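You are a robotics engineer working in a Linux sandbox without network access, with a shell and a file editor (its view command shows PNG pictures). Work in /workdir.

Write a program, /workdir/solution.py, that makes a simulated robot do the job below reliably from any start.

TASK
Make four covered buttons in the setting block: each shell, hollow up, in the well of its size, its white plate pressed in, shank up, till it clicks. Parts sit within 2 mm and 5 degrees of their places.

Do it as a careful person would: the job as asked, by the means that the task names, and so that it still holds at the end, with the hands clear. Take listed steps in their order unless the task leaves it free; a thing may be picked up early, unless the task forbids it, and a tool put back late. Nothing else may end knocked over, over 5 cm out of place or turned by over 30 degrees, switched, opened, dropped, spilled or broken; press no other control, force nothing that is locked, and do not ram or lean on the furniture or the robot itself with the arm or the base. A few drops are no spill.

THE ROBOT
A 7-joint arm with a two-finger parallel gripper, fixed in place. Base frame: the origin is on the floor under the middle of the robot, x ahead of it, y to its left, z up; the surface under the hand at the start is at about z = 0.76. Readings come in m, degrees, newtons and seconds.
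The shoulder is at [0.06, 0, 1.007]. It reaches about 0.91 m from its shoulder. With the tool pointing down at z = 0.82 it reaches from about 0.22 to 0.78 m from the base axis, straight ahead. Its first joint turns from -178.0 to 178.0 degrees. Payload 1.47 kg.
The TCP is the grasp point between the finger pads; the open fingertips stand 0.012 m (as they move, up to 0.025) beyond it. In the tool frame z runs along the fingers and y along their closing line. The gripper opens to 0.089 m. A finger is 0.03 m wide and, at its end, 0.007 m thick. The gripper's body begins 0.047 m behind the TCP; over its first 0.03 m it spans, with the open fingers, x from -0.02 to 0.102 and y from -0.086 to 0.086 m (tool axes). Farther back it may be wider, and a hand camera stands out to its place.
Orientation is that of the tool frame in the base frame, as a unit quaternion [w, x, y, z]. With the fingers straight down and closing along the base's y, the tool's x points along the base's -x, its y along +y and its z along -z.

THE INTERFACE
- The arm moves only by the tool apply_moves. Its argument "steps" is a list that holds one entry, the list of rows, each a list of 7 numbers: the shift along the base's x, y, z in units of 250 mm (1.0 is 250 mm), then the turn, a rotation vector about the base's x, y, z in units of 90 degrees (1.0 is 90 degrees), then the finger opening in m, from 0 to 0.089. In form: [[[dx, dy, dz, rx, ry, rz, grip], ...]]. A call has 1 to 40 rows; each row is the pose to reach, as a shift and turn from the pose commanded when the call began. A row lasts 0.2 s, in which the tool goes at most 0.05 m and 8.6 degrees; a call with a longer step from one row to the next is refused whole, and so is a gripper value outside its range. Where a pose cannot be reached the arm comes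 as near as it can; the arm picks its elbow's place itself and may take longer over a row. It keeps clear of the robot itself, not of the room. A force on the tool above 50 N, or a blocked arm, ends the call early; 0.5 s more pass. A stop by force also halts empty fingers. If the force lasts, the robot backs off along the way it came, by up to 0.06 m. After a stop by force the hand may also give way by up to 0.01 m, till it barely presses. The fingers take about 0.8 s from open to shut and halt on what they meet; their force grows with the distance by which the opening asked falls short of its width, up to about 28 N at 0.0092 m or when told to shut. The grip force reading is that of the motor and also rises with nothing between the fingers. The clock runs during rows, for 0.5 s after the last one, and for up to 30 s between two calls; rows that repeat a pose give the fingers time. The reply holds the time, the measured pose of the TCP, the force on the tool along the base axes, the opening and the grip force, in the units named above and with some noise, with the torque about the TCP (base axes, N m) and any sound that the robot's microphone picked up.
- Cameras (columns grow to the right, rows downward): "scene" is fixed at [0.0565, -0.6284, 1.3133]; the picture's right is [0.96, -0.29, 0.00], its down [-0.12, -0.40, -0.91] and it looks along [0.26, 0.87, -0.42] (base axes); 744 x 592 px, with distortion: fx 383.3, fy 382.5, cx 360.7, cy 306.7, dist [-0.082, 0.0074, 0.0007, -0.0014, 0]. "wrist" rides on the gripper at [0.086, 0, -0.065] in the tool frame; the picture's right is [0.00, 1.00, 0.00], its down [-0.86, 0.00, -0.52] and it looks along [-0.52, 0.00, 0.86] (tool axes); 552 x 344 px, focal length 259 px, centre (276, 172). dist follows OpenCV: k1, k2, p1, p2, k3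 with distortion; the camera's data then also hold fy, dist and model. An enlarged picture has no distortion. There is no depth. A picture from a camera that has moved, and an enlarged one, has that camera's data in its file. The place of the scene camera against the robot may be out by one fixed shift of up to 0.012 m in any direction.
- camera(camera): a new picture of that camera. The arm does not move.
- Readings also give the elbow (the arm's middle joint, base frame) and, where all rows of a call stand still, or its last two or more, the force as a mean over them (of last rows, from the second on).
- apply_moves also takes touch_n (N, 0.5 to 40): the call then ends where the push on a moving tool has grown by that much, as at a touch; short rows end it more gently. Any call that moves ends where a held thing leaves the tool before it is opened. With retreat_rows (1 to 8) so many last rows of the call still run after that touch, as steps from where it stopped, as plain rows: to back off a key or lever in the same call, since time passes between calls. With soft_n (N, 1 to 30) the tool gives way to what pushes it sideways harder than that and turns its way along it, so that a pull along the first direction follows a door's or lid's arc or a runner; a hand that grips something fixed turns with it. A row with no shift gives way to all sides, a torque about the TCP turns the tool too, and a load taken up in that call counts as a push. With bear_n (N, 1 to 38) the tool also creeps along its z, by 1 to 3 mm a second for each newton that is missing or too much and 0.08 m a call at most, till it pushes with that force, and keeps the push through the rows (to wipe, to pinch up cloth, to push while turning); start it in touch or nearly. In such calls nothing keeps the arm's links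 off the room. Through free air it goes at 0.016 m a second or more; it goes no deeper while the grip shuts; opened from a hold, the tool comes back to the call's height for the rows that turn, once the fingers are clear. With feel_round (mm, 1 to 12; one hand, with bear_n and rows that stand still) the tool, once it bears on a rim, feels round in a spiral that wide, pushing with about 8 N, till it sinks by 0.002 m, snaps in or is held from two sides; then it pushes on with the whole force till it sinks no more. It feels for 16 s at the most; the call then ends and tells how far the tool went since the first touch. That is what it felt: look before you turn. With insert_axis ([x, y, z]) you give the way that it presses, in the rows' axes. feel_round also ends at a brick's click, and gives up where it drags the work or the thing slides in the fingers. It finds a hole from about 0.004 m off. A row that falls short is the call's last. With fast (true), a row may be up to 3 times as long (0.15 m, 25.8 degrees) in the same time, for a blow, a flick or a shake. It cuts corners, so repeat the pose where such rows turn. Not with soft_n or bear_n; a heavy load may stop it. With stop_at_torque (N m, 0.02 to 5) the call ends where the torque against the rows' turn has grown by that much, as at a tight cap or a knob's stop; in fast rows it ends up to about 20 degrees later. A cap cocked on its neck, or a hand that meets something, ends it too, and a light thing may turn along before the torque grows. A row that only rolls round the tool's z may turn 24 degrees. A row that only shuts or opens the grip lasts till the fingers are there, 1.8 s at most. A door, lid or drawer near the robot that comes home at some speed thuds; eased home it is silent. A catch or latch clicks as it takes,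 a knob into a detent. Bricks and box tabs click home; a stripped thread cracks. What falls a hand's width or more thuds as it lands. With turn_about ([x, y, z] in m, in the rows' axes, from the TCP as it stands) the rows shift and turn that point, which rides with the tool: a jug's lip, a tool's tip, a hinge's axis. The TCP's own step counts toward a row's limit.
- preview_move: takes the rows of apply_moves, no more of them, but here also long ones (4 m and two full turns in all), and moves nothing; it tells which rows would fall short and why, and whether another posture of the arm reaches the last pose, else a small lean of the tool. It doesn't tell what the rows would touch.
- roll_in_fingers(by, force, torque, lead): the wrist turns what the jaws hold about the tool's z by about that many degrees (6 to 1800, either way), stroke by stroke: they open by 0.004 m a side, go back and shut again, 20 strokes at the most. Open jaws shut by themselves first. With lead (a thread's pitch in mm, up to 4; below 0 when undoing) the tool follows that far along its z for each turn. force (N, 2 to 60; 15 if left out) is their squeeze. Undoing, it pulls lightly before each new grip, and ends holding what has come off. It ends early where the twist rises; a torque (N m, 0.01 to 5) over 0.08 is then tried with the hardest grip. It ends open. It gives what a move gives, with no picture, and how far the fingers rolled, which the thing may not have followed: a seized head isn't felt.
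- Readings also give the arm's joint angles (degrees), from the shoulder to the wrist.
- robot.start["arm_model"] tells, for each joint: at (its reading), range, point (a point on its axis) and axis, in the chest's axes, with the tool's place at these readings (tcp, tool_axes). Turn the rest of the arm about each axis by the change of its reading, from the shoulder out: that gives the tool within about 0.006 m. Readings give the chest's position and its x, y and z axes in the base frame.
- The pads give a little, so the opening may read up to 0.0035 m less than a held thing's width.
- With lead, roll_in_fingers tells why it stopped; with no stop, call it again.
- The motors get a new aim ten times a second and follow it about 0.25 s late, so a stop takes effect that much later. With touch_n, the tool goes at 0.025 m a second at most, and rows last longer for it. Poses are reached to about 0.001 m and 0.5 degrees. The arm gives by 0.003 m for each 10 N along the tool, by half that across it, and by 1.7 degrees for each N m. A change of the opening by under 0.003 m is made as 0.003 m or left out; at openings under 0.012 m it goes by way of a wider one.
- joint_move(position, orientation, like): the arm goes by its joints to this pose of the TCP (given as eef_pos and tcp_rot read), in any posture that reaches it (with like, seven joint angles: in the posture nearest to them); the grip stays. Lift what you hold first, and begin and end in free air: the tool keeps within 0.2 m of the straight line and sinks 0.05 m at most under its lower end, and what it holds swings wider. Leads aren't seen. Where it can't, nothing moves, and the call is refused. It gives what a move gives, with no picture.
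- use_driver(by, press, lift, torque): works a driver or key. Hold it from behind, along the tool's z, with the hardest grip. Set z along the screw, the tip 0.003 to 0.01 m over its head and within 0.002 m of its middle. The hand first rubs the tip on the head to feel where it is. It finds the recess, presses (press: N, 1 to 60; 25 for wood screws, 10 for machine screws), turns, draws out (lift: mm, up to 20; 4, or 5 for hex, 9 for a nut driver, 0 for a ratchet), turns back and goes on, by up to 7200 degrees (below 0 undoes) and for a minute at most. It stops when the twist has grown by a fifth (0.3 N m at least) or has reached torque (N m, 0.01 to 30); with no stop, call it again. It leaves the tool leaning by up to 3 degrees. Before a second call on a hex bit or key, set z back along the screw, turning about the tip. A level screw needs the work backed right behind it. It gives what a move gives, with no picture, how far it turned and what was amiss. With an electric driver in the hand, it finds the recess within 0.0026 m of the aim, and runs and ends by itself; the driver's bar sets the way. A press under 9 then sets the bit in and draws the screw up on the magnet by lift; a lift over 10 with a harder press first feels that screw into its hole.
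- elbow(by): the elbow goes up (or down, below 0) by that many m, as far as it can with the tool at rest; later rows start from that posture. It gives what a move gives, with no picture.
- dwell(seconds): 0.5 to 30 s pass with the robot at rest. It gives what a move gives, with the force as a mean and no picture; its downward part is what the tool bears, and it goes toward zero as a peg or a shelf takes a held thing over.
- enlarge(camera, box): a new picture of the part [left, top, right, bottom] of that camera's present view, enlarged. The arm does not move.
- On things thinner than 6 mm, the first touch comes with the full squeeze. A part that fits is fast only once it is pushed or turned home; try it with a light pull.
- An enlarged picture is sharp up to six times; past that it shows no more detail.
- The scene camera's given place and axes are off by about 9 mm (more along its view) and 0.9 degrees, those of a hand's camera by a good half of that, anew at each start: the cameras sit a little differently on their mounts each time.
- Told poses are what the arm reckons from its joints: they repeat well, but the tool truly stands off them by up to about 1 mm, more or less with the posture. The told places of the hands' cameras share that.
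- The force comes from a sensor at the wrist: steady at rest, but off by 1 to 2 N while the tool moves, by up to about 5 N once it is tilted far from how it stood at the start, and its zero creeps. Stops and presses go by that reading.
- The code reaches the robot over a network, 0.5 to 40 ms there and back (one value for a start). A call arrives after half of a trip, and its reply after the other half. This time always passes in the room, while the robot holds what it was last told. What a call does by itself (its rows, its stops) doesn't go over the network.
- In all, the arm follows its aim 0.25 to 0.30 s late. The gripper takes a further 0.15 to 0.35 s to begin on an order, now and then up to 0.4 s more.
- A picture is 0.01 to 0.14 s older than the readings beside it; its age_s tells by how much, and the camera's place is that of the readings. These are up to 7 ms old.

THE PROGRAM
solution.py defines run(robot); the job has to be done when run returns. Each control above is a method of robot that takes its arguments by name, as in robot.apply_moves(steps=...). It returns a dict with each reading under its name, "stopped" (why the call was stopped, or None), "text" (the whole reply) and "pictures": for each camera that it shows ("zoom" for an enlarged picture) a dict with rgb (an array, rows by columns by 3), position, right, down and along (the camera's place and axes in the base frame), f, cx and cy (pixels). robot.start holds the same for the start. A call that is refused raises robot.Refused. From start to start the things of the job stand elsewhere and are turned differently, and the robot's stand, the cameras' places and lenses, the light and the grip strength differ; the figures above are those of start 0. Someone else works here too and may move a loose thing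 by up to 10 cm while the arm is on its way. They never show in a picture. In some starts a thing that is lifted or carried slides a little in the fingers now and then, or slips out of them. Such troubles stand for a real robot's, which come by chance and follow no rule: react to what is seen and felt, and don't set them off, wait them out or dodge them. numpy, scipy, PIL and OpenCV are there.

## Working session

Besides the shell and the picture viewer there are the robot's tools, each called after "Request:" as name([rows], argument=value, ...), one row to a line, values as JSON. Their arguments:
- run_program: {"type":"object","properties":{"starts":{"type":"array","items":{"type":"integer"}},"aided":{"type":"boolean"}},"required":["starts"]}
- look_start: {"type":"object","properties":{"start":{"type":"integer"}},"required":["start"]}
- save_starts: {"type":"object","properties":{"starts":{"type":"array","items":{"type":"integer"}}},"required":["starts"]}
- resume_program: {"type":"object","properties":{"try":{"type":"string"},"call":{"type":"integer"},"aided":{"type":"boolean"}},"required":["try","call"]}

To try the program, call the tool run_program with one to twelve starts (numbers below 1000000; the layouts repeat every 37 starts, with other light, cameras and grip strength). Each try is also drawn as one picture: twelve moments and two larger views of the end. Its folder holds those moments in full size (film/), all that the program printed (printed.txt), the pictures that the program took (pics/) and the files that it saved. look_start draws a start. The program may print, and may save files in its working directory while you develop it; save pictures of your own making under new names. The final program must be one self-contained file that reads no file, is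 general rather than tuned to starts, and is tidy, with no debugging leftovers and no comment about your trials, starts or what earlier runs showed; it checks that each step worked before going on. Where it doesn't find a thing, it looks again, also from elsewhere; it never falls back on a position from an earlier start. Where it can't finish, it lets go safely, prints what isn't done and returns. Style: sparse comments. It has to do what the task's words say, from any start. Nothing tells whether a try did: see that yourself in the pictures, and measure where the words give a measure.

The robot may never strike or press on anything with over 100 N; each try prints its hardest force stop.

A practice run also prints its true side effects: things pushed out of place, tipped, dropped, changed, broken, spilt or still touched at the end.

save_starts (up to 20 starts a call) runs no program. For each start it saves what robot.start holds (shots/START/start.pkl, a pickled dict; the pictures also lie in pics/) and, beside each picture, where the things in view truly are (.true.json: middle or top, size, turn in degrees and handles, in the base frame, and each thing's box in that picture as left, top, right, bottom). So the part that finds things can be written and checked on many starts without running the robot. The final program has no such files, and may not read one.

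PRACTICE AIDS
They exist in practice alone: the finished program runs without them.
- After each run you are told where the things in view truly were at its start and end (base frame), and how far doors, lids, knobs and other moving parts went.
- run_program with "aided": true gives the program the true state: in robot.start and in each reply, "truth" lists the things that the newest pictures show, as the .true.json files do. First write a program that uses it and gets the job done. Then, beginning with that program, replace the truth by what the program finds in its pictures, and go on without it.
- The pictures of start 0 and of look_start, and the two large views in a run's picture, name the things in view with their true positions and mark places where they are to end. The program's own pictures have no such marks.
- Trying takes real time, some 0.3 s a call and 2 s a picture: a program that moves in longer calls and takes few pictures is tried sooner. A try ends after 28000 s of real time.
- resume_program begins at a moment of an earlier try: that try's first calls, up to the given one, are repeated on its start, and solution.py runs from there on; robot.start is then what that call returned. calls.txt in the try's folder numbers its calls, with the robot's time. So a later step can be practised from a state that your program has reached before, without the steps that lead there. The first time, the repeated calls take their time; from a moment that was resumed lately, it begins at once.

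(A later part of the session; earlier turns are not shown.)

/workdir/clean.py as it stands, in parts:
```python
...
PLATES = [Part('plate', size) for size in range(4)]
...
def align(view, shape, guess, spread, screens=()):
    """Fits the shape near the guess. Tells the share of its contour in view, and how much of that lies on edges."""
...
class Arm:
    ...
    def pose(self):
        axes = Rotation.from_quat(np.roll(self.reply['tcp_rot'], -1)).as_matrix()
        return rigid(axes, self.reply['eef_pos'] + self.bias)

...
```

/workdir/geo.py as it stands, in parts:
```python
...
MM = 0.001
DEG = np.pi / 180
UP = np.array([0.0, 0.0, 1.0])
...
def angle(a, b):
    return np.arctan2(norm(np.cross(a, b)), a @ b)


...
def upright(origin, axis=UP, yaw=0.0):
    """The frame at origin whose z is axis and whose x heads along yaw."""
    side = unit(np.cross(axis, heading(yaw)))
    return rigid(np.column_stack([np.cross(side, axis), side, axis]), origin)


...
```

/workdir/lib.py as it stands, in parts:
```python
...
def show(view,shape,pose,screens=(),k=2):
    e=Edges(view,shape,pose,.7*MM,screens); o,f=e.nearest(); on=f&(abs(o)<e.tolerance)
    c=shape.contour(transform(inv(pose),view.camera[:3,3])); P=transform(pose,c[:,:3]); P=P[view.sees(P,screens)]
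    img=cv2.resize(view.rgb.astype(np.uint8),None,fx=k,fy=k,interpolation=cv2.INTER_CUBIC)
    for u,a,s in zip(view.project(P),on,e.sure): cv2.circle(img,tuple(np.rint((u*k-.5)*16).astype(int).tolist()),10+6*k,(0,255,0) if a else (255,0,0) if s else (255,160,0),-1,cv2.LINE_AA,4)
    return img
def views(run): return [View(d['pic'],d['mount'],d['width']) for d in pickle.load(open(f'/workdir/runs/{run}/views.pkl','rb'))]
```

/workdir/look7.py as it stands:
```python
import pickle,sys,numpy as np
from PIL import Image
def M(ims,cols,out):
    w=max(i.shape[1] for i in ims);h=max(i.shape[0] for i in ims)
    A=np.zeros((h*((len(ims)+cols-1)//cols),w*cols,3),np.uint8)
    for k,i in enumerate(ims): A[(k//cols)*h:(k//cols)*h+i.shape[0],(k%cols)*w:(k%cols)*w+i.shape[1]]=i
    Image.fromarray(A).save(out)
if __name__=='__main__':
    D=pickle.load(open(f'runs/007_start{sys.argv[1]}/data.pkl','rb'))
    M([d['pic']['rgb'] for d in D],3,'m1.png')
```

Request:
run_program(starts=[22,23,24,25,26,54,43,39,40,44], aided=true)

```text
start 22: the program ran to its end; ended at 445 s after 350 calls; force stops 0; side effects: none; picture: runs/015_start22/film.png
truly, at the start (base frame, m): setting block middle [0.522, 0.387, 0.77], turned 144.0 degrees; red button shell middle [0.696, 0.382, 0.766], turned 173.0 degrees; yellow button shell middle [0.332, 0.701, 0.766], turned 102.0 degrees; green button shell middle [0.385, 0.583, 0.766], turned 12.0 degrees; blue button shell middle [0.315, 0.537, 0.766], turned 69.0 degrees; tiny button plate middle [0.548, 0.195, 0.767], turned -106.0 degrees; small button plate middle [0.754, 0.14, 0.767], turned 173.0 degrees; medium button plate middle [0.614, 0.203, 0.767], turned 125.0 degrees; large button plate middle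 [0.375, 0.36, 0.767], turned -99.0 degrees
truly, at the end (base frame, m): setting block middle [0.522, 0.387, 0.77], turned 144.0 degrees; red button shell middle [0.602, 0.326, 0.78], turned 179.0 degrees; yellow button shell middle [0.559, 0.358, 0.78], turned 69.0 degrees; green button shell middle [0.509, 0.394, 0.78], turned -8.0 degrees; blue button shell middle [0.452, 0.436, 0.78], turned 53.0 degrees; tiny button plate middle [0.602, 0.326, 0.788], turned -98.0 degrees; small button plate middle [0.559, 0.358, 0.788], turned -163.0 degrees; medium button plate middle [0.509, 0.394, 0.788], turned 146.0 degrees; large button plate middle [0.452, 0.436, 0.788], turned -101.0 degrees; french curve middle [0.66, 0.476, 0.761], turned -49.0 degrees; set square middle [0.494, 0.709, 0.761], turned -41.0 degrees
4 of 4 buttons are made.

start 23: the program ran to its end; ended at 503 s after 380 calls; force stops 0; side effects: none; picture: runs/015_start23/film.png
truly, at the start (base frame, m): setting block middle [0.482, 0.449, 0.77], turned -165.0 degrees; red button shell middle [0.3, 0.716, 0.766], turned 102.0 degrees; yellow button shell middle [0.319, 0.483, 0.766], turned 154.0 degrees; green button shell middle [0.372, 0.664, 0.766], turned -150.0 degrees; blue button shell middle [0.274, 0.541, 0.766], turned -65.0 degrees; tiny button plate middle [0.593, 0.349, 0.767], turned 39.0 degrees; small button plate middle [0.561, 0.262, 0.767], turned 169.0 degrees; medium button plate middle [0.662, 0.205, 0.767], turned -169.0 degrees; large button plate middle [0.675, 0.336, 0.767], turned 48.0 degrees
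truly, at the end (base frame, m): setting block middle [0.482, 0.449, 0.77], turned -165.0 degrees; red button shell middle [0.58, 0.473, 0.78], turned 73.0 degrees; yellow button shell middle [0.527, 0.459, 0.78], turned 149.0 degrees; green button shell middle [0.468, 0.442, 0.78], turned -168.0 degrees; blue button shell middle [0.401, 0.425, 0.78], turned -85.0 degrees; tiny button plate middle [0.58, 0.473, 0.788], turned 49.0 degrees; small button plate middle [0.527, 0.459, 0.788], turned -175.0 degrees; medium button plate middle [0.468, 0.442, 0.788], turned -140.0 degrees; large button plate middle [0.401, 0.425, 0.788], turned 71.0 degrees; french curve middle [0.66, 0.547, 0.761], turned -49.0 degrees; set square middle [0.494, 0.779, 0.761], turned -41.0 degrees
4 of 4 buttons are made.

start 24: the program ran to its end; ended at 492 s after 380 calls; force stops 0; side effects: none; picture: runs/015_start24/film.png
truly, at the start (base frame, m): setting block middle [0.471, 0.406, 0.77], turned -49.0 degrees; red button shell middle [0.311, 0.567, 0.766], turned 166.0 degrees; yellow button shell middle [0.464, 0.245, 0.766], turned -32.0 degrees; green button shell middle [0.228, 0.392, 0.766], turned 4.0 degrees; blue button shell middle [0.521, 0.197, 0.766], turned 133.0 degrees; tiny button plate middle [0.64, 0.285, 0.767], turned 145.0 degrees; small button plate middle [0.54, 0.094, 0.767], turned 39.0 degrees; medium button plate middle [0.628, 0.1, 0.767], turned -163.0 degrees; large button plate middle [0.701, 0.017, 0.767], turned 144.0 degrees
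truly, at the end (base frame, m): setting block middle [0.471, 0.406, 0.77], turned -49.0 degrees; red button shell middle [0.405, 0.483, 0.78], turned 151.0 degrees; yellow button shell middle [0.441, 0.442, 0.78], turned -13.0 degrees; green button shell middle [0.481, 0.396, 0.78], turned -13.0 degrees; blue button shell middle [0.528, 0.343, 0.78], turned 146.0 degrees; tiny button plate middle [0.405, 0.483, 0.789], turned 173.0 degrees; small button plate middle [0.441, 0.442, 0.789], turned 78.0 degrees; medium button plate middle [0.481, 0.396, 0.789], turned -129.0 degrees; large button plate middle [0.528, 0.343, 0.789], turned 178.0 degrees; set square middle [0.423, 0.638, 0.761], turned -41.0 degrees; french curve middle [0.589, 0.405, 0.761], turned -49.0 degrees; measurement slip middle [0.516, 0.806, 0.76], its own corners [[0.515, 0.716, 0.76], [0.601, 0.776, 0.76], [0.516, 0.897, 0.76], [0.43, 0.837, 0.76]], 100% lying open
4 of 4 buttons are made.

start 25: the program ran to its end; ended at 504 s after 377 calls; force stops 0; side effects: none; picture: runs/015_start25/film.png
truly, at the start (base frame, m): setting block middle [0.519, 0.533, 0.771], turned -77.0 degrees; red button shell middle [0.297, 0.557, 0.766], turned -24.0 degrees; yellow button shell middle [0.208, 0.698, 0.766], turned 136.0 degrees; green button shell middle [0.268, 0.758, 0.766], turned 41.0 degrees; blue button shell middle [0.329, 0.645, 0.766], turned 108.0 degrees; tiny button plate middle [0.711, 0.238, 0.767], turned -123.0 degrees; small button plate middle [0.646, 0.396, 0.767], turned 42.0 degrees; medium button plate middle [0.51, 0.317, 0.767], turned 138.0 degrees; large button plate middle [0.386, 0.439, 0.767], turned -147.0 degrees
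truly, at the end (base frame, m): setting block middle [0.52, 0.533, 0.771], turned -77.0 degrees; red button shell middle [0.499, 0.632, 0.783], turned -16.0 degrees; yellow button shell middle [0.512, 0.58, 0.782], turned 107.0 degrees; green button shell middle [0.525, 0.519, 0.781], turned 14.0 degrees; blue button shell middle [0.54, 0.45, 0.78], turned 83.0 degrees; tiny button plate middle [0.499, 0.632, 0.791], turned -85.0 degrees; small button plate middle [0.512, 0.579, 0.79], turned 63.0 degrees; medium button plate middle [0.525, 0.519, 0.79], turned 150.0 degrees; large button plate middle [0.54, 0.45, 0.789], turned -157.0 degrees; french curve middle [0.625, 0.582, 0.761], turned -49.0 degrees; set square middle [0.458, 0.815, 0.761], turned -41.0 degrees; measurement slip middle [0.551, 0.983, 0.76], its own corners [[0.551, 0.892, 0.76], [0.637, 0.953, 0.76], [0.552, 1.074, 0.76], [0.466, 1.014, 0.76]], 100% lying open
4 of 4 buttons are made.

start 26: the program ran to its end; ended at 515 s after 386 calls; force stops 0; side effects: none; picture: runs/015_start26/film.png
truly, at the start (base frame, m): setting block middle [0.682, 0.104, 0.77], turned 46.0 degrees; red button shell middle [0.393, 0.47, 0.766], turned 174.0 degrees; yellow button shell middle [0.383, 0.385, 0.766], turned 115.0 degrees; green button shell middle [0.268, 0.457, 0.766], turned 161.0 degrees; blue button shell middle [0.398, 0.292, 0.766], turned 13.0 degrees; tiny button plate middle [0.845, 0.098, 0.767], turned -82.0 degrees; small button plate middle [0.821, 0.005, 0.767], turned 18.0 degrees; medium button plate middle [0.488, 0.379, 0.767], turned -132.0 degrees; large button plate middle [0.595, 0.176, 0.767], turned -145.0 degrees; set square middle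 [0.529, 0.602, 0.761], turned -41.0 degrees
truly, at the end (base frame, m): setting block middle [0.682, 0.104, 0.77], turned 46.0 degrees; red button shell middle [0.61, 0.031, 0.78], turned 123.0 degrees; yellow button shell middle [0.647, 0.071, 0.78], turned 71.0 degrees; green button shell middle [0.691, 0.115, 0.78], turned 108.0 degrees; blue button shell middle [0.739, 0.166, 0.78], turned -14.0 degrees; tiny button plate middle [0.61, 0.031, 0.788], turned -131.0 degrees; small button plate middle [0.647, 0.071, 0.788], turned 23.0 degrees; medium button plate middle [0.691, 0.115, 0.788], turned -161.0 degrees; large button plate middle [0.739, 0.166, 0.788], turned -150.0 degrees; french curve middle [0.695, 0.37, 0.761], turned -49.0 degrees
4 of 4 buttons are made.

start 54: the program ran to its end; ended at 493 s after 380 calls; force stops 0; side effects: none; picture: runs/015_start54/film.png
truly, at the start (base frame, m): setting block middle [0.413, 0.623, 0.771], turned -4.0 degrees; red button shell middle [0.222, 0.589, 0.766], turned -126.0 degrees; yellow button shell middle [0.315, 0.496, 0.766], turned 103.0 degrees; green button shell middle [0.479, 0.301, 0.766], turned 133.0 degrees; blue button shell middle [0.323, 0.392, 0.766], turned -53.0 degrees; tiny button plate middle [0.729, 0.114, 0.767], turned 134.0 degrees; small button plate middle [0.796, 0.196, 0.767], turned 152.0 degrees; medium button plate middle [0.692, 0.29, 0.767], turned 85.0 degrees; large button plate middle [0.507, 0.42, 0.767], turned 154.0 degrees
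truly, at the end (base frame, m): setting block middle [0.413, 0.624, 0.771], turned -4.0 degrees; red button shell middle [0.313, 0.633, 0.78], turned -133.0 degrees; yellow button shell middle [0.367, 0.629, 0.781], turned 103.0 degrees; green button shell middle [0.428, 0.625, 0.782], turned 157.0 degrees; blue button shell middle [0.498, 0.621, 0.782], turned -14.0 degrees; tiny button plate middle [0.313, 0.633, 0.789], turned -165.0 degrees; small button plate middle [0.366, 0.629, 0.789], turned -163.0 degrees; medium button plate middle [0.428, 0.625, 0.79], turned 120.0 degrees; large button plate middle [0.498, 0.621, 0.791], turned 168.0 degrees; set square middle [0.489, 0.706, 0.761], turned -44.0 degrees; french curve middle [0.66, 0.476, 0.761], turned -49.0 degrees; measurement slip middle [0.587, 0.877, 0.76], its own corners [[0.586, 0.786, 0.76], [0.672, 0.847, 0.76], [0.587, 0.968, 0.76], [0.501, 0.908, 0.76]], 100% lying open
4 of 4 buttons are made.

start 43: the program ran to its end; ended at 475 s after 365 calls; force stops 0; side effects: none; picture: runs/015_start43/film.png
truly, at the start (base frame, m): setting block middle [0.54, 0.441, 0.771], turned 169.0 degrees; red button shell middle [0.276, 0.444, 0.766], turned 63.0 degrees; yellow button shell middle [0.378, 0.62, 0.766], turned -2.0 degrees; green button shell middle [0.168, 0.564, 0.766], turned 28.0 degrees; blue button shell middle [0.324, 0.522, 0.766], turned 44.0 degrees; tiny button plate middle [0.455, 0.332, 0.767], turned 136.0 degrees; small button plate middle [0.493, 0.188, 0.767], turned 31.0 degrees; medium button plate middle [0.549, 0.115, 0.767], turned 131.0 degrees; large button plate middle [0.41, 0.285, 0.767], turned -120.0 degrees; french curve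 middle [0.624, 0.44, 0.761], turned -49.0 degrees; set square middle [0.459, 0.673, 0.761], turned -41.0 degrees
truly, at the end (base frame, m): setting block middle [0.54, 0.441, 0.771], turned 169.0 degrees; red button shell middle [0.639, 0.421, 0.783], turned 36.0 degrees; yellow button shell middle [0.585, 0.431, 0.782], turned -23.0 degrees; green button shell middle [0.524, 0.442, 0.781], turned -8.0 degrees; blue button shell middle [0.455, 0.456, 0.78], turned 38.0 degrees; tiny button plate middle [0.639, 0.421, 0.791], turned 132.0 degrees; small button plate middle [0.585, 0.431, 0.791], turned 47.0 degrees; medium button plate middle [0.524, 0.442, 0.79], turned 162.0 degrees; large button plate middle [0.455, 0.456, 0.789], turned -111.0 degrees; french curve middle [0.625, 0.44, 0.761], turned -49.0 degrees; set square middle [0.459, 0.673, 0.761], turned -41.0 degrees
4 of 4 buttons are made.

start 39: the program ran to its end; ended at 528 s after 396 calls; force stops 0; side effects: none; picture: runs/015_start39/film.png
truly, at the start (base frame, m): setting block middle [0.468, 0.484, 0.771], turned 177.0 degrees; red button shell middle [0.395, 0.279, 0.766], turned 66.0 degrees; yellow button shell middle [0.339, 0.368, 0.766], turned -176.0 degrees; green button shell middle [0.28, 0.571, 0.766], turned -4.0 degrees; blue button shell middle [0.192, 0.48, 0.766], turned 82.0 degrees; tiny button plate middle [0.53, 0.32, 0.767], turned -107.0 degrees; small button plate middle [0.439, 0.229, 0.767], turned 104.0 degrees; medium button plate middle [0.735, 0.152, 0.767], turned -74.0 degrees; large button plate middle [0.592, 0.106, 0.767], turned -78.0 degrees
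truly, at the end (base frame, m): setting block middle [0.468, 0.485, 0.771], turned 177.0 degrees; red button shell middle [0.568, 0.478, 0.783], turned 66.0 degrees; yellow button shell middle [0.515, 0.48, 0.782], turned 177.0 degrees; green button shell middle [0.452, 0.483, 0.781], turned -22.0 degrees; blue button shell middle [0.382, 0.488, 0.78], turned 66.0 degrees; tiny button plate middle [0.568, 0.478, 0.791], turned -97.0 degrees; small button plate middle [0.515, 0.48, 0.791], turned 120.0 degrees; medium button plate middle [0.452, 0.483, 0.79], turned -35.0 degrees; large button plate middle [0.382, 0.488, 0.789], turned -32.0 degrees; french curve middle [0.579, 0.452, 0.761], turned -46.0 degrees; set square middle [0.388, 0.673, 0.761], turned -41.0 degrees; measurement slip middle [0.48, 0.842, 0.76], its own corners [[0.48, 0.751, 0.76], [0.566, 0.811, 0.76], [0.481, 0.932, 0.76], [0.395, 0.872, 0.76]], 100% lying open
4 of 4 buttons are made.

start 40: the program ran to its end; ended at 484 s after 369 calls; force stops 0; side effects: none; picture: runs/015_start40/film.png
truly, at the start (base frame, m): setting block middle [0.554, 0.445, 0.77], turned -59.0 degrees; red button shell middle [0.524, 0.272, 0.766], turned 50.0 degrees; yellow button shell middle [0.3, 0.503, 0.766], turned -14.0 degrees; green button shell middle [0.339, 0.565, 0.766], turned 95.0 degrees; blue button shell middle [0.353, 0.409, 0.766], turned -84.0 degrees; tiny button plate middle [0.477, 0.294, 0.767], turned 46.0 degrees; small button plate middle [0.438, 0.344, 0.767], turned 96.0 degrees; medium button plate middle [0.704, 0.149, 0.767], turned -133.0 degrees; large button plate middle [0.822, 0.108, 0.767], turned 39.0 degrees
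truly, at the end (base frame, m): setting block middle [0.555, 0.445, 0.77], turned -59.0 degrees; red button shell middle [0.504, 0.533, 0.78], turned 68.0 degrees; yellow button shell middle [0.532, 0.486, 0.78], turned -33.0 degrees; green button shell middle [0.564, 0.434, 0.78], turned 71.0 degrees; blue button shell middle [0.6, 0.374, 0.78], turned -103.0 degrees; tiny button plate middle [0.504, 0.533, 0.788], turned 62.0 degrees; small button plate middle [0.532, 0.486, 0.788], turned 99.0 degrees; medium button plate middle [0.564, 0.434, 0.788], turned -105.0 degrees; large button plate middle [0.6, 0.374, 0.788], turned 64.0 degrees; set square middle [0.529, 0.673, 0.761], turned -41.0 degrees; french curve middle [0.695, 0.441, 0.761], turned -49.0 degrees; measurement slip middle [0.622, 0.842, 0.76], its own corners [[0.621, 0.751, 0.76], [0.707, 0.811, 0.76], [0.622, 0.932, 0.76], [0.536, 0.872, 0.76]], 100% lying open
4 of 4 buttons are made.

start 44: the program ran to its end; ended at 513 s after 395 calls; force stops 0; side effects: none; picture: runs/015_start44/film.png
truly, at the start (base frame, m): setting block middle [0.444, 0.304, 0.77], turned -153.0 degrees; red button shell middle [0.267, 0.426, 0.766], turned 64.0 degrees; yellow button shell middle [0.296, 0.325, 0.766], turned 154.0 degrees; green button shell middle [0.141, 0.454, 0.766], turned 88.0 degrees; blue button shell middle [0.261, 0.608, 0.766], turned -161.0 degrees; tiny button plate middle [0.622, 0.28, 0.767], turned -141.0 degrees; small button plate middle [0.529, 0.141, 0.767], turned -4.0 degrees; medium button plate middle [0.561, 0.247, 0.767], turned -162.0 degrees; large button plate middle [0.332, 0.383, 0.767], turned 45.0 degrees
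truly, at the end (base frame, m): setting block middle [0.444, 0.304, 0.77], turned -153.0 degrees; red button shell middle [0.535, 0.348, 0.78], turned 35.0 degrees; yellow button shell middle [0.487, 0.323, 0.78], turned 135.0 degrees; green button shell middle [0.431, 0.296, 0.78], turned 48.0 degrees; blue button shell middle [0.369, 0.265, 0.78], turned 157.0 degrees; tiny button plate middle [0.535, 0.348, 0.788], turned -131.0 degrees; small button plate middle [0.487, 0.323, 0.788], turned 17.0 degrees; medium button plate middle [0.431, 0.296, 0.788], turned -150.0 degrees; large button plate middle [0.369, 0.265, 0.788], turned 28.0 degrees; french curve middle [0.518, 0.476, 0.761], turned -49.0 degrees
4 of 4 buttons are made.
```

```bash
cd /workdir && python3 digest.py 015 | sed 's/ w [0-9.]* g.*j \[[^]]*\]//; s/^ *//; s/x\[[-0-9. ]* \([0-9]*\)\.[0-9 ]*\]/x\1N/g' | cut -c1-230
```

```text
015_start22 [348 t443.2] solve_mount 6 misfit 0.87 ['0. min 0.95 e extra 0.12 P3:7x20N e1.1>1.0 e-0.7>-0.7 P2:5x13N e2.7>2.6 P1:7x19N e3.5>1.6 
[319 t402.4] check_block -> True [522.96 385.84 780.56]^0.1 m 0.79 P0:10x29N
015_start23 [378 t501.1] solve_mount 6 misfit 0.13 ['0. min 0.94 e extra 0.27 
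[55 t79.5] pick S3 -> False e3.3>1.6 P3:5x13N e2.9>2.0 P2:5x13N e1.1>1.1 P1:8x22N e2.9>2.8 P0:6x14N
015_start24 [378 t490.4] solve_mount 6 misfit 0.57 ['0. min 0.85  extra -0.82 P3:8x24N e1.2>1.1 P2:8x25N e3.3>0.9 P1:5x13N e3.1>2.7 P0:9x28N
015_start25 [375 t502.1] solve_mount 6 misfit 0.35 ['0. min 0.94  extra -0.51 e2.9>2.1 P3:9x25N e2.4>2.3 e-1.2>-1.2 P2:10x27N e3.1>2.2 e-0.7>-0.7 P1:6x13N e1.6>1.5 
[362 t479.0] check_block -> True [518.32 532.36 781.97]^0.6 m 0.77 P0:8x17N
015_start26 [384 t512.6] solve_mount 6 misfit 0.29 ['0. min 0.97 e extra 1.53 e0.9>0.8 e-0.3>-0.3 P3:5x11N e3.6>2.2 P2:6x16N e3.6>1.8 
[274 t361.8] measure P1 -> Fit([634.78  70.82 807.16] tilt 10.3 m 1.00 s 0.21) view60 moved [-0.52 -0.22  0.17] tilt 10.5 TRUE [638.  71. 816.] foot 809 tilt 1 e3.9>1.5 P1:7x21N e3.6>0.7 e-0.4>-0.4 
[370 t489.6] check_block -> True [680.49 104.25 779.03]^0.3 m 0.77 P0:7x23N
015_start39 [394 t525.8] solve_mount 6 misfit 0.19 ['0. min 0.96 e extra 0.70 
[53 t72.3] measure S3 -> Fit([439.88 229.04 759.11] tilt 4.7 m 0.32 s 1.00) view13 moved [ 2.08 -2.46 -1.22] tilt 4.3 TRUE [192. 480. 766.] foot 760 tilt 0 
[55 t72.3] measure S3 -> Fit([434.88 224.8  755.11] tilt 40.1 m 0.43 s 1.00) view15 moved [ 0.43  0.63 -1.33] tilt 1.2 TRUE [192. 480. 766.] foot 760 tilt 0 
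[57 t72.3] measure S3 -> Fit([388.62 280.62 759.21] tilt 44.8 m 0.30 s 1.00) view17 moved [-0.14 -0.14 -0.63] tilt 1.7 TRUE [192. 480. 766.] foot 760 tilt 0 
[57 t72.3] examine S3 -> None P3:7x23N e2.7>0.8 P2:6x17N e2.8>0.5 P1:10x28N e1.2>1.2 
[365 t485.8] check_block -> True [466.87 484.13 780.9 ]^0.6 m 0.74 
[381 t502.8] check_block -> True [467.08 484.11 781.04]^0.6 m 0.78 P0:7x17N
015_start40 [367 t481.8] solve_mount 6 misfit 0.32 ['0. min 0.75  extra -0.31 e2.0>1.8 P3:7x18N 
[148 t200.3] check_block -> True [554.1  444.33 780.47]^0.1 m 0.79 e1.5>1.4 
[179 t241.0] check_block -> True [554.06 444.41 780.49]^0.1 m 0.78 e0.1>0.1 P2:6x15N e3.6>0.8 P1:7x18N e3.5>2.6 P0:6x15N
015_start43 [363 t473.2] solve_mount 6 misfit 0.15 ['0. min 0.96 e extra 0.70 
[58 t80.1] measure S3 -> Fit([449.09 447.7  806.41] tilt 0.9 m 1.00 s 0.90) view14 moved [ 0.33  0.23 -2.44] tilt 0.5 TRUE [449. 447. 812.] foot 805 tilt 1 e1.1>1.1 P3:5x14N e0.5>0.5 e-0.4>-0.4 P2:7x19N e3.0>0.3 
[270 t349.1] check_block -> True [539.16 441.13 781.75]^0.7 m 0.79 P1:6x16N e3.0>1.2 
[350 t452.2] check_block -> True [539.45 440.96 781.6 ]^0.7 m 0.71 P0:6x13N
015_start44 [393 t510.6] solve_mount 6 misfit 0.32 ['0. min 0.95  extra -0.26 
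[61 t85.0] measure S3 -> Fit([257.34 609.46 760.68] tilt 0.5 m 0.99 s 1.00) view15 moved [-3.65  2.33  0.2 ] tilt 0.3 TRUE [219. 636. 766.] foot 760 tilt 0 
[66 t93.1] pick S3 -> False e0.9>0.8 e-0.0>-0.0 P3:5x18N e2.9>0.8 e-0.7>-0.7 P2:6x21N e3.0>0.1 P1:7x23N e3.4>1.9 P0:8x25N
015_start54 [378 t490.8] solve_mount 6 misfit 0.32 ['0. min 0.97 e extra 0.89 e2.6>2.5 P3:7x15N e3.6>2.1 P2:8x19N e0.9>0.9 
[246 t319.8] measure P1 -> Fit([796.35 195.48 759.44] tilt 0.4 m 0.00 s 0.00) view49 moved [0. 0. 0.] tilt 0.0 TRUE [727. 221. 767.] foot 760 tilt 0 
[246 t319.8] pick P1 -> False P1:7x17N e3.0>1.2 P0:6x15N
```

```bash
cd /workdir && grep -B4 -A4 "pick S3 -> False" runs/015_start23/log.txt runs/015_start44/log.txt -h | sed 's/ j \[.*//' | cut -c1-190; grep -B6 -A10 "view60" runs/015_start26/log.txt | sed 's/ j \[.*//' | cut -c1-190; cat > t25.py <<'E'
from lib import *
V=views('015_start26'); v=V[60]; p=PLATES[1]
ims=[]
for sp in (np.array([1.5 * MM, 0.5 * MM, 1.5 * MM, 0.5 * DEG, 3 * DEG, 1e-4]),):
    for g in ([635.2,71,807.2],[636,71,808]):
        f=align(v,p,upright(np.array(g)*MM,UP,.12),sp); print(f.place/MM,f.match,f.share,angle(f.pose[:3,2],UP)/DEG); ims.append(show(v,p,f.pose,k=2))
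M([cv2.resize(i,None,fx=.8,fy=.8,interpolation=cv2.INTER_AREA) for i in ims],2,'m1.png')
E
python3 t25.py
```

```text
[45 t64.0] examine S3 -> [272.32 541.75 760.55]^0.3 w 88.9 g 0.1
[45 t64.0] plan_grip S3 -> (1.1973, [ 0.   -0.   29.01]^180.0, 0.0640) swing 0 r 0.582
[51 t71.5] measure S3 -> Fit([272.27 541.36 760.86] tilt 0.0 m 1.00 s 1.00) view12 moved [-0.04 -0.38  0.32] tilt 0.3 TRUE [274. 541. 766.] foot 760 tilt 0
[53 t77.2] feel -> False [271.78 541.48 789.88] F [-0.1 -0.2 -0.2]
[55 t79.5] pick S3 -> False w 64.1 g 0.1
[61 t85.6] survey -> None P1:0.74 P0:0.61 P3:0.26 S1:0.60 P2:0.19 S3:0.74
[66 t91.1] survey -> None P1:0.74 P0:0.61 P3:0.26 S1:0.60 P2:0.19 S3:0.69 S2:0.58
[67 t91.1] measure S3 -> Fit([316.59 582.42 760.53] tilt 0.1 m 0.95 s 1.00) view15 moved [ 0.1  -0.07 -0.47] tilt 0.1 TRUE [318. 581. 766.] foot 760 tilt 0
[67 t91.1] examine S3 -> [316.59 582.42 760.53]^0.1 w 88.9 g 0.0
--
[55 t77.5] examine S3 -> [260.99 607.13 760.48]^0.3 w 88.8 g 0.0
[55 t77.5] plan_grip S3 -> (1.2511, [ 0.   -0.   28.48]^180.0, 0.0640) swing 0 r 0.640
[61 t85.0] measure S3 -> Fit([257.34 609.46 760.68] tilt 0.5 m 0.99 s 1.00) view15 moved [-3.65  2.33  0.2 ] tilt 0.3 TRUE [219. 636. 766.] foot 760 tilt 0
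[65 t92.1] feel -> True [257.48 608.94 793.07] F [ 0.1 -0.5  1. ]
[66 t93.1] pick S3 -> False w 63.6 g 0.0
[72 t99.4] survey -> None S0:0.42 P1:0.84 P2:0.84 P3:0.73 P0:0.74 S1:0.72 S2:0.31 S3:0.64
[77 t104.7] survey -> None S0:0.42 P1:0.84 P2:0.84 P3:0.73 P0:0.74 S1:0.72 S2:0.31 S3:0.65
[78 t104.7] measure S3 -> Fit([206.5  643.62 760.86] tilt 0.4 m 1.00 s 1.00) view18 moved [ 0.06  0.09 -0.28] tilt 0.3 TRUE [206. 644. 766.] foot 760 tilt 0
[78 t104.7] examine S3 -> [206.5  643.62 760.86]^0.4 w 88.8 g 0.1
[266 t346.7] measure P1 -> Fit([818.41   6.   757.9 ] tilt 0.5 m 1.00 s 1.00) view57 moved [-1.18 -0.06  0.04] tilt 0.7 TRUE [821.   5. 767.] foot 760 tilt 0
[268 t352.1] feel -> False [816.45   6.02 792.21] F [-0.1 -0.2  0.3]
[270 t359.4] pick P1 -> True w 11.5 g 12.2
[272 t361.8] check_block -> True [681.04 104.11 778.85]^0.3 m 0.90
[272 t361.8] carry_over P1 -> True w 11.5 g 12.4
[273 t361.8] measure S1 -> Fit([646.73  71.49 771.83] tilt 0.3 m 0.97 s 0.54) view59 moved [-0.56  0.15  0.06] tilt 0.1 TRUE [648.  71. 780.] foot 773 tilt 0
[274 t361.8] measure P1 -> Fit([634.78  70.82 807.16] tilt 10.3 m 1.00 s 0.21) view60 moved [-0.52 -0.22  0.17] tilt 10.5 TRUE [638.  71. 816.] foot 809 tilt 1
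[276 t365.6] feel -> True [651.75  72.72 819.11] F [-0.3 -0.3  0.2]
[277 t366.9]    ease [651.65  72.42 818.31] [-0.62 -0.56  0.4 ] [0.06, 0.05, 0.0]
[278 t368.3]    ease [651.45  72.42 817.21] [-0.68 -0.37  0.67] [0.06, 0.05, 0.01]
[279 t369.7]    ease [651.25  72.42 816.81] [-0.96 -0.33  1.73] [0.02, 0.04, 0.0]
[280 t370.8]    ease [651.45  72.62 816.71] [-1.52 -0.44  3.69] [0.07, 0.04, 0.0]
[281 t372.0]    ease [651.25  72.82 816.71] [-0.64 -0.83  3.71] [0.03, 0.06, -0.01]
[281 t372.0] ease_in 3.9 -> 1.5
[283 t375.1] insert P1 -> True w 19.9 g 0.2
[285 t376.9] measure P1 -> Fit([646.18  71.57 781.05] tilt 0.2 m 1.00 s 1.00) view61 moved [-0.57  0.12 -0.42] tilt 0.3 TRUE [648.  71. 790.] foot 783 tilt 0
[285 t376.9] seated P1 -> True w 88.8 g 0.1
[633.57  70.71 807.7 ] 0.5 0.25 0.662200290841516
[636.12  71.08 807.85] 1.0 0.2361111111111111 4.153871566446904
```

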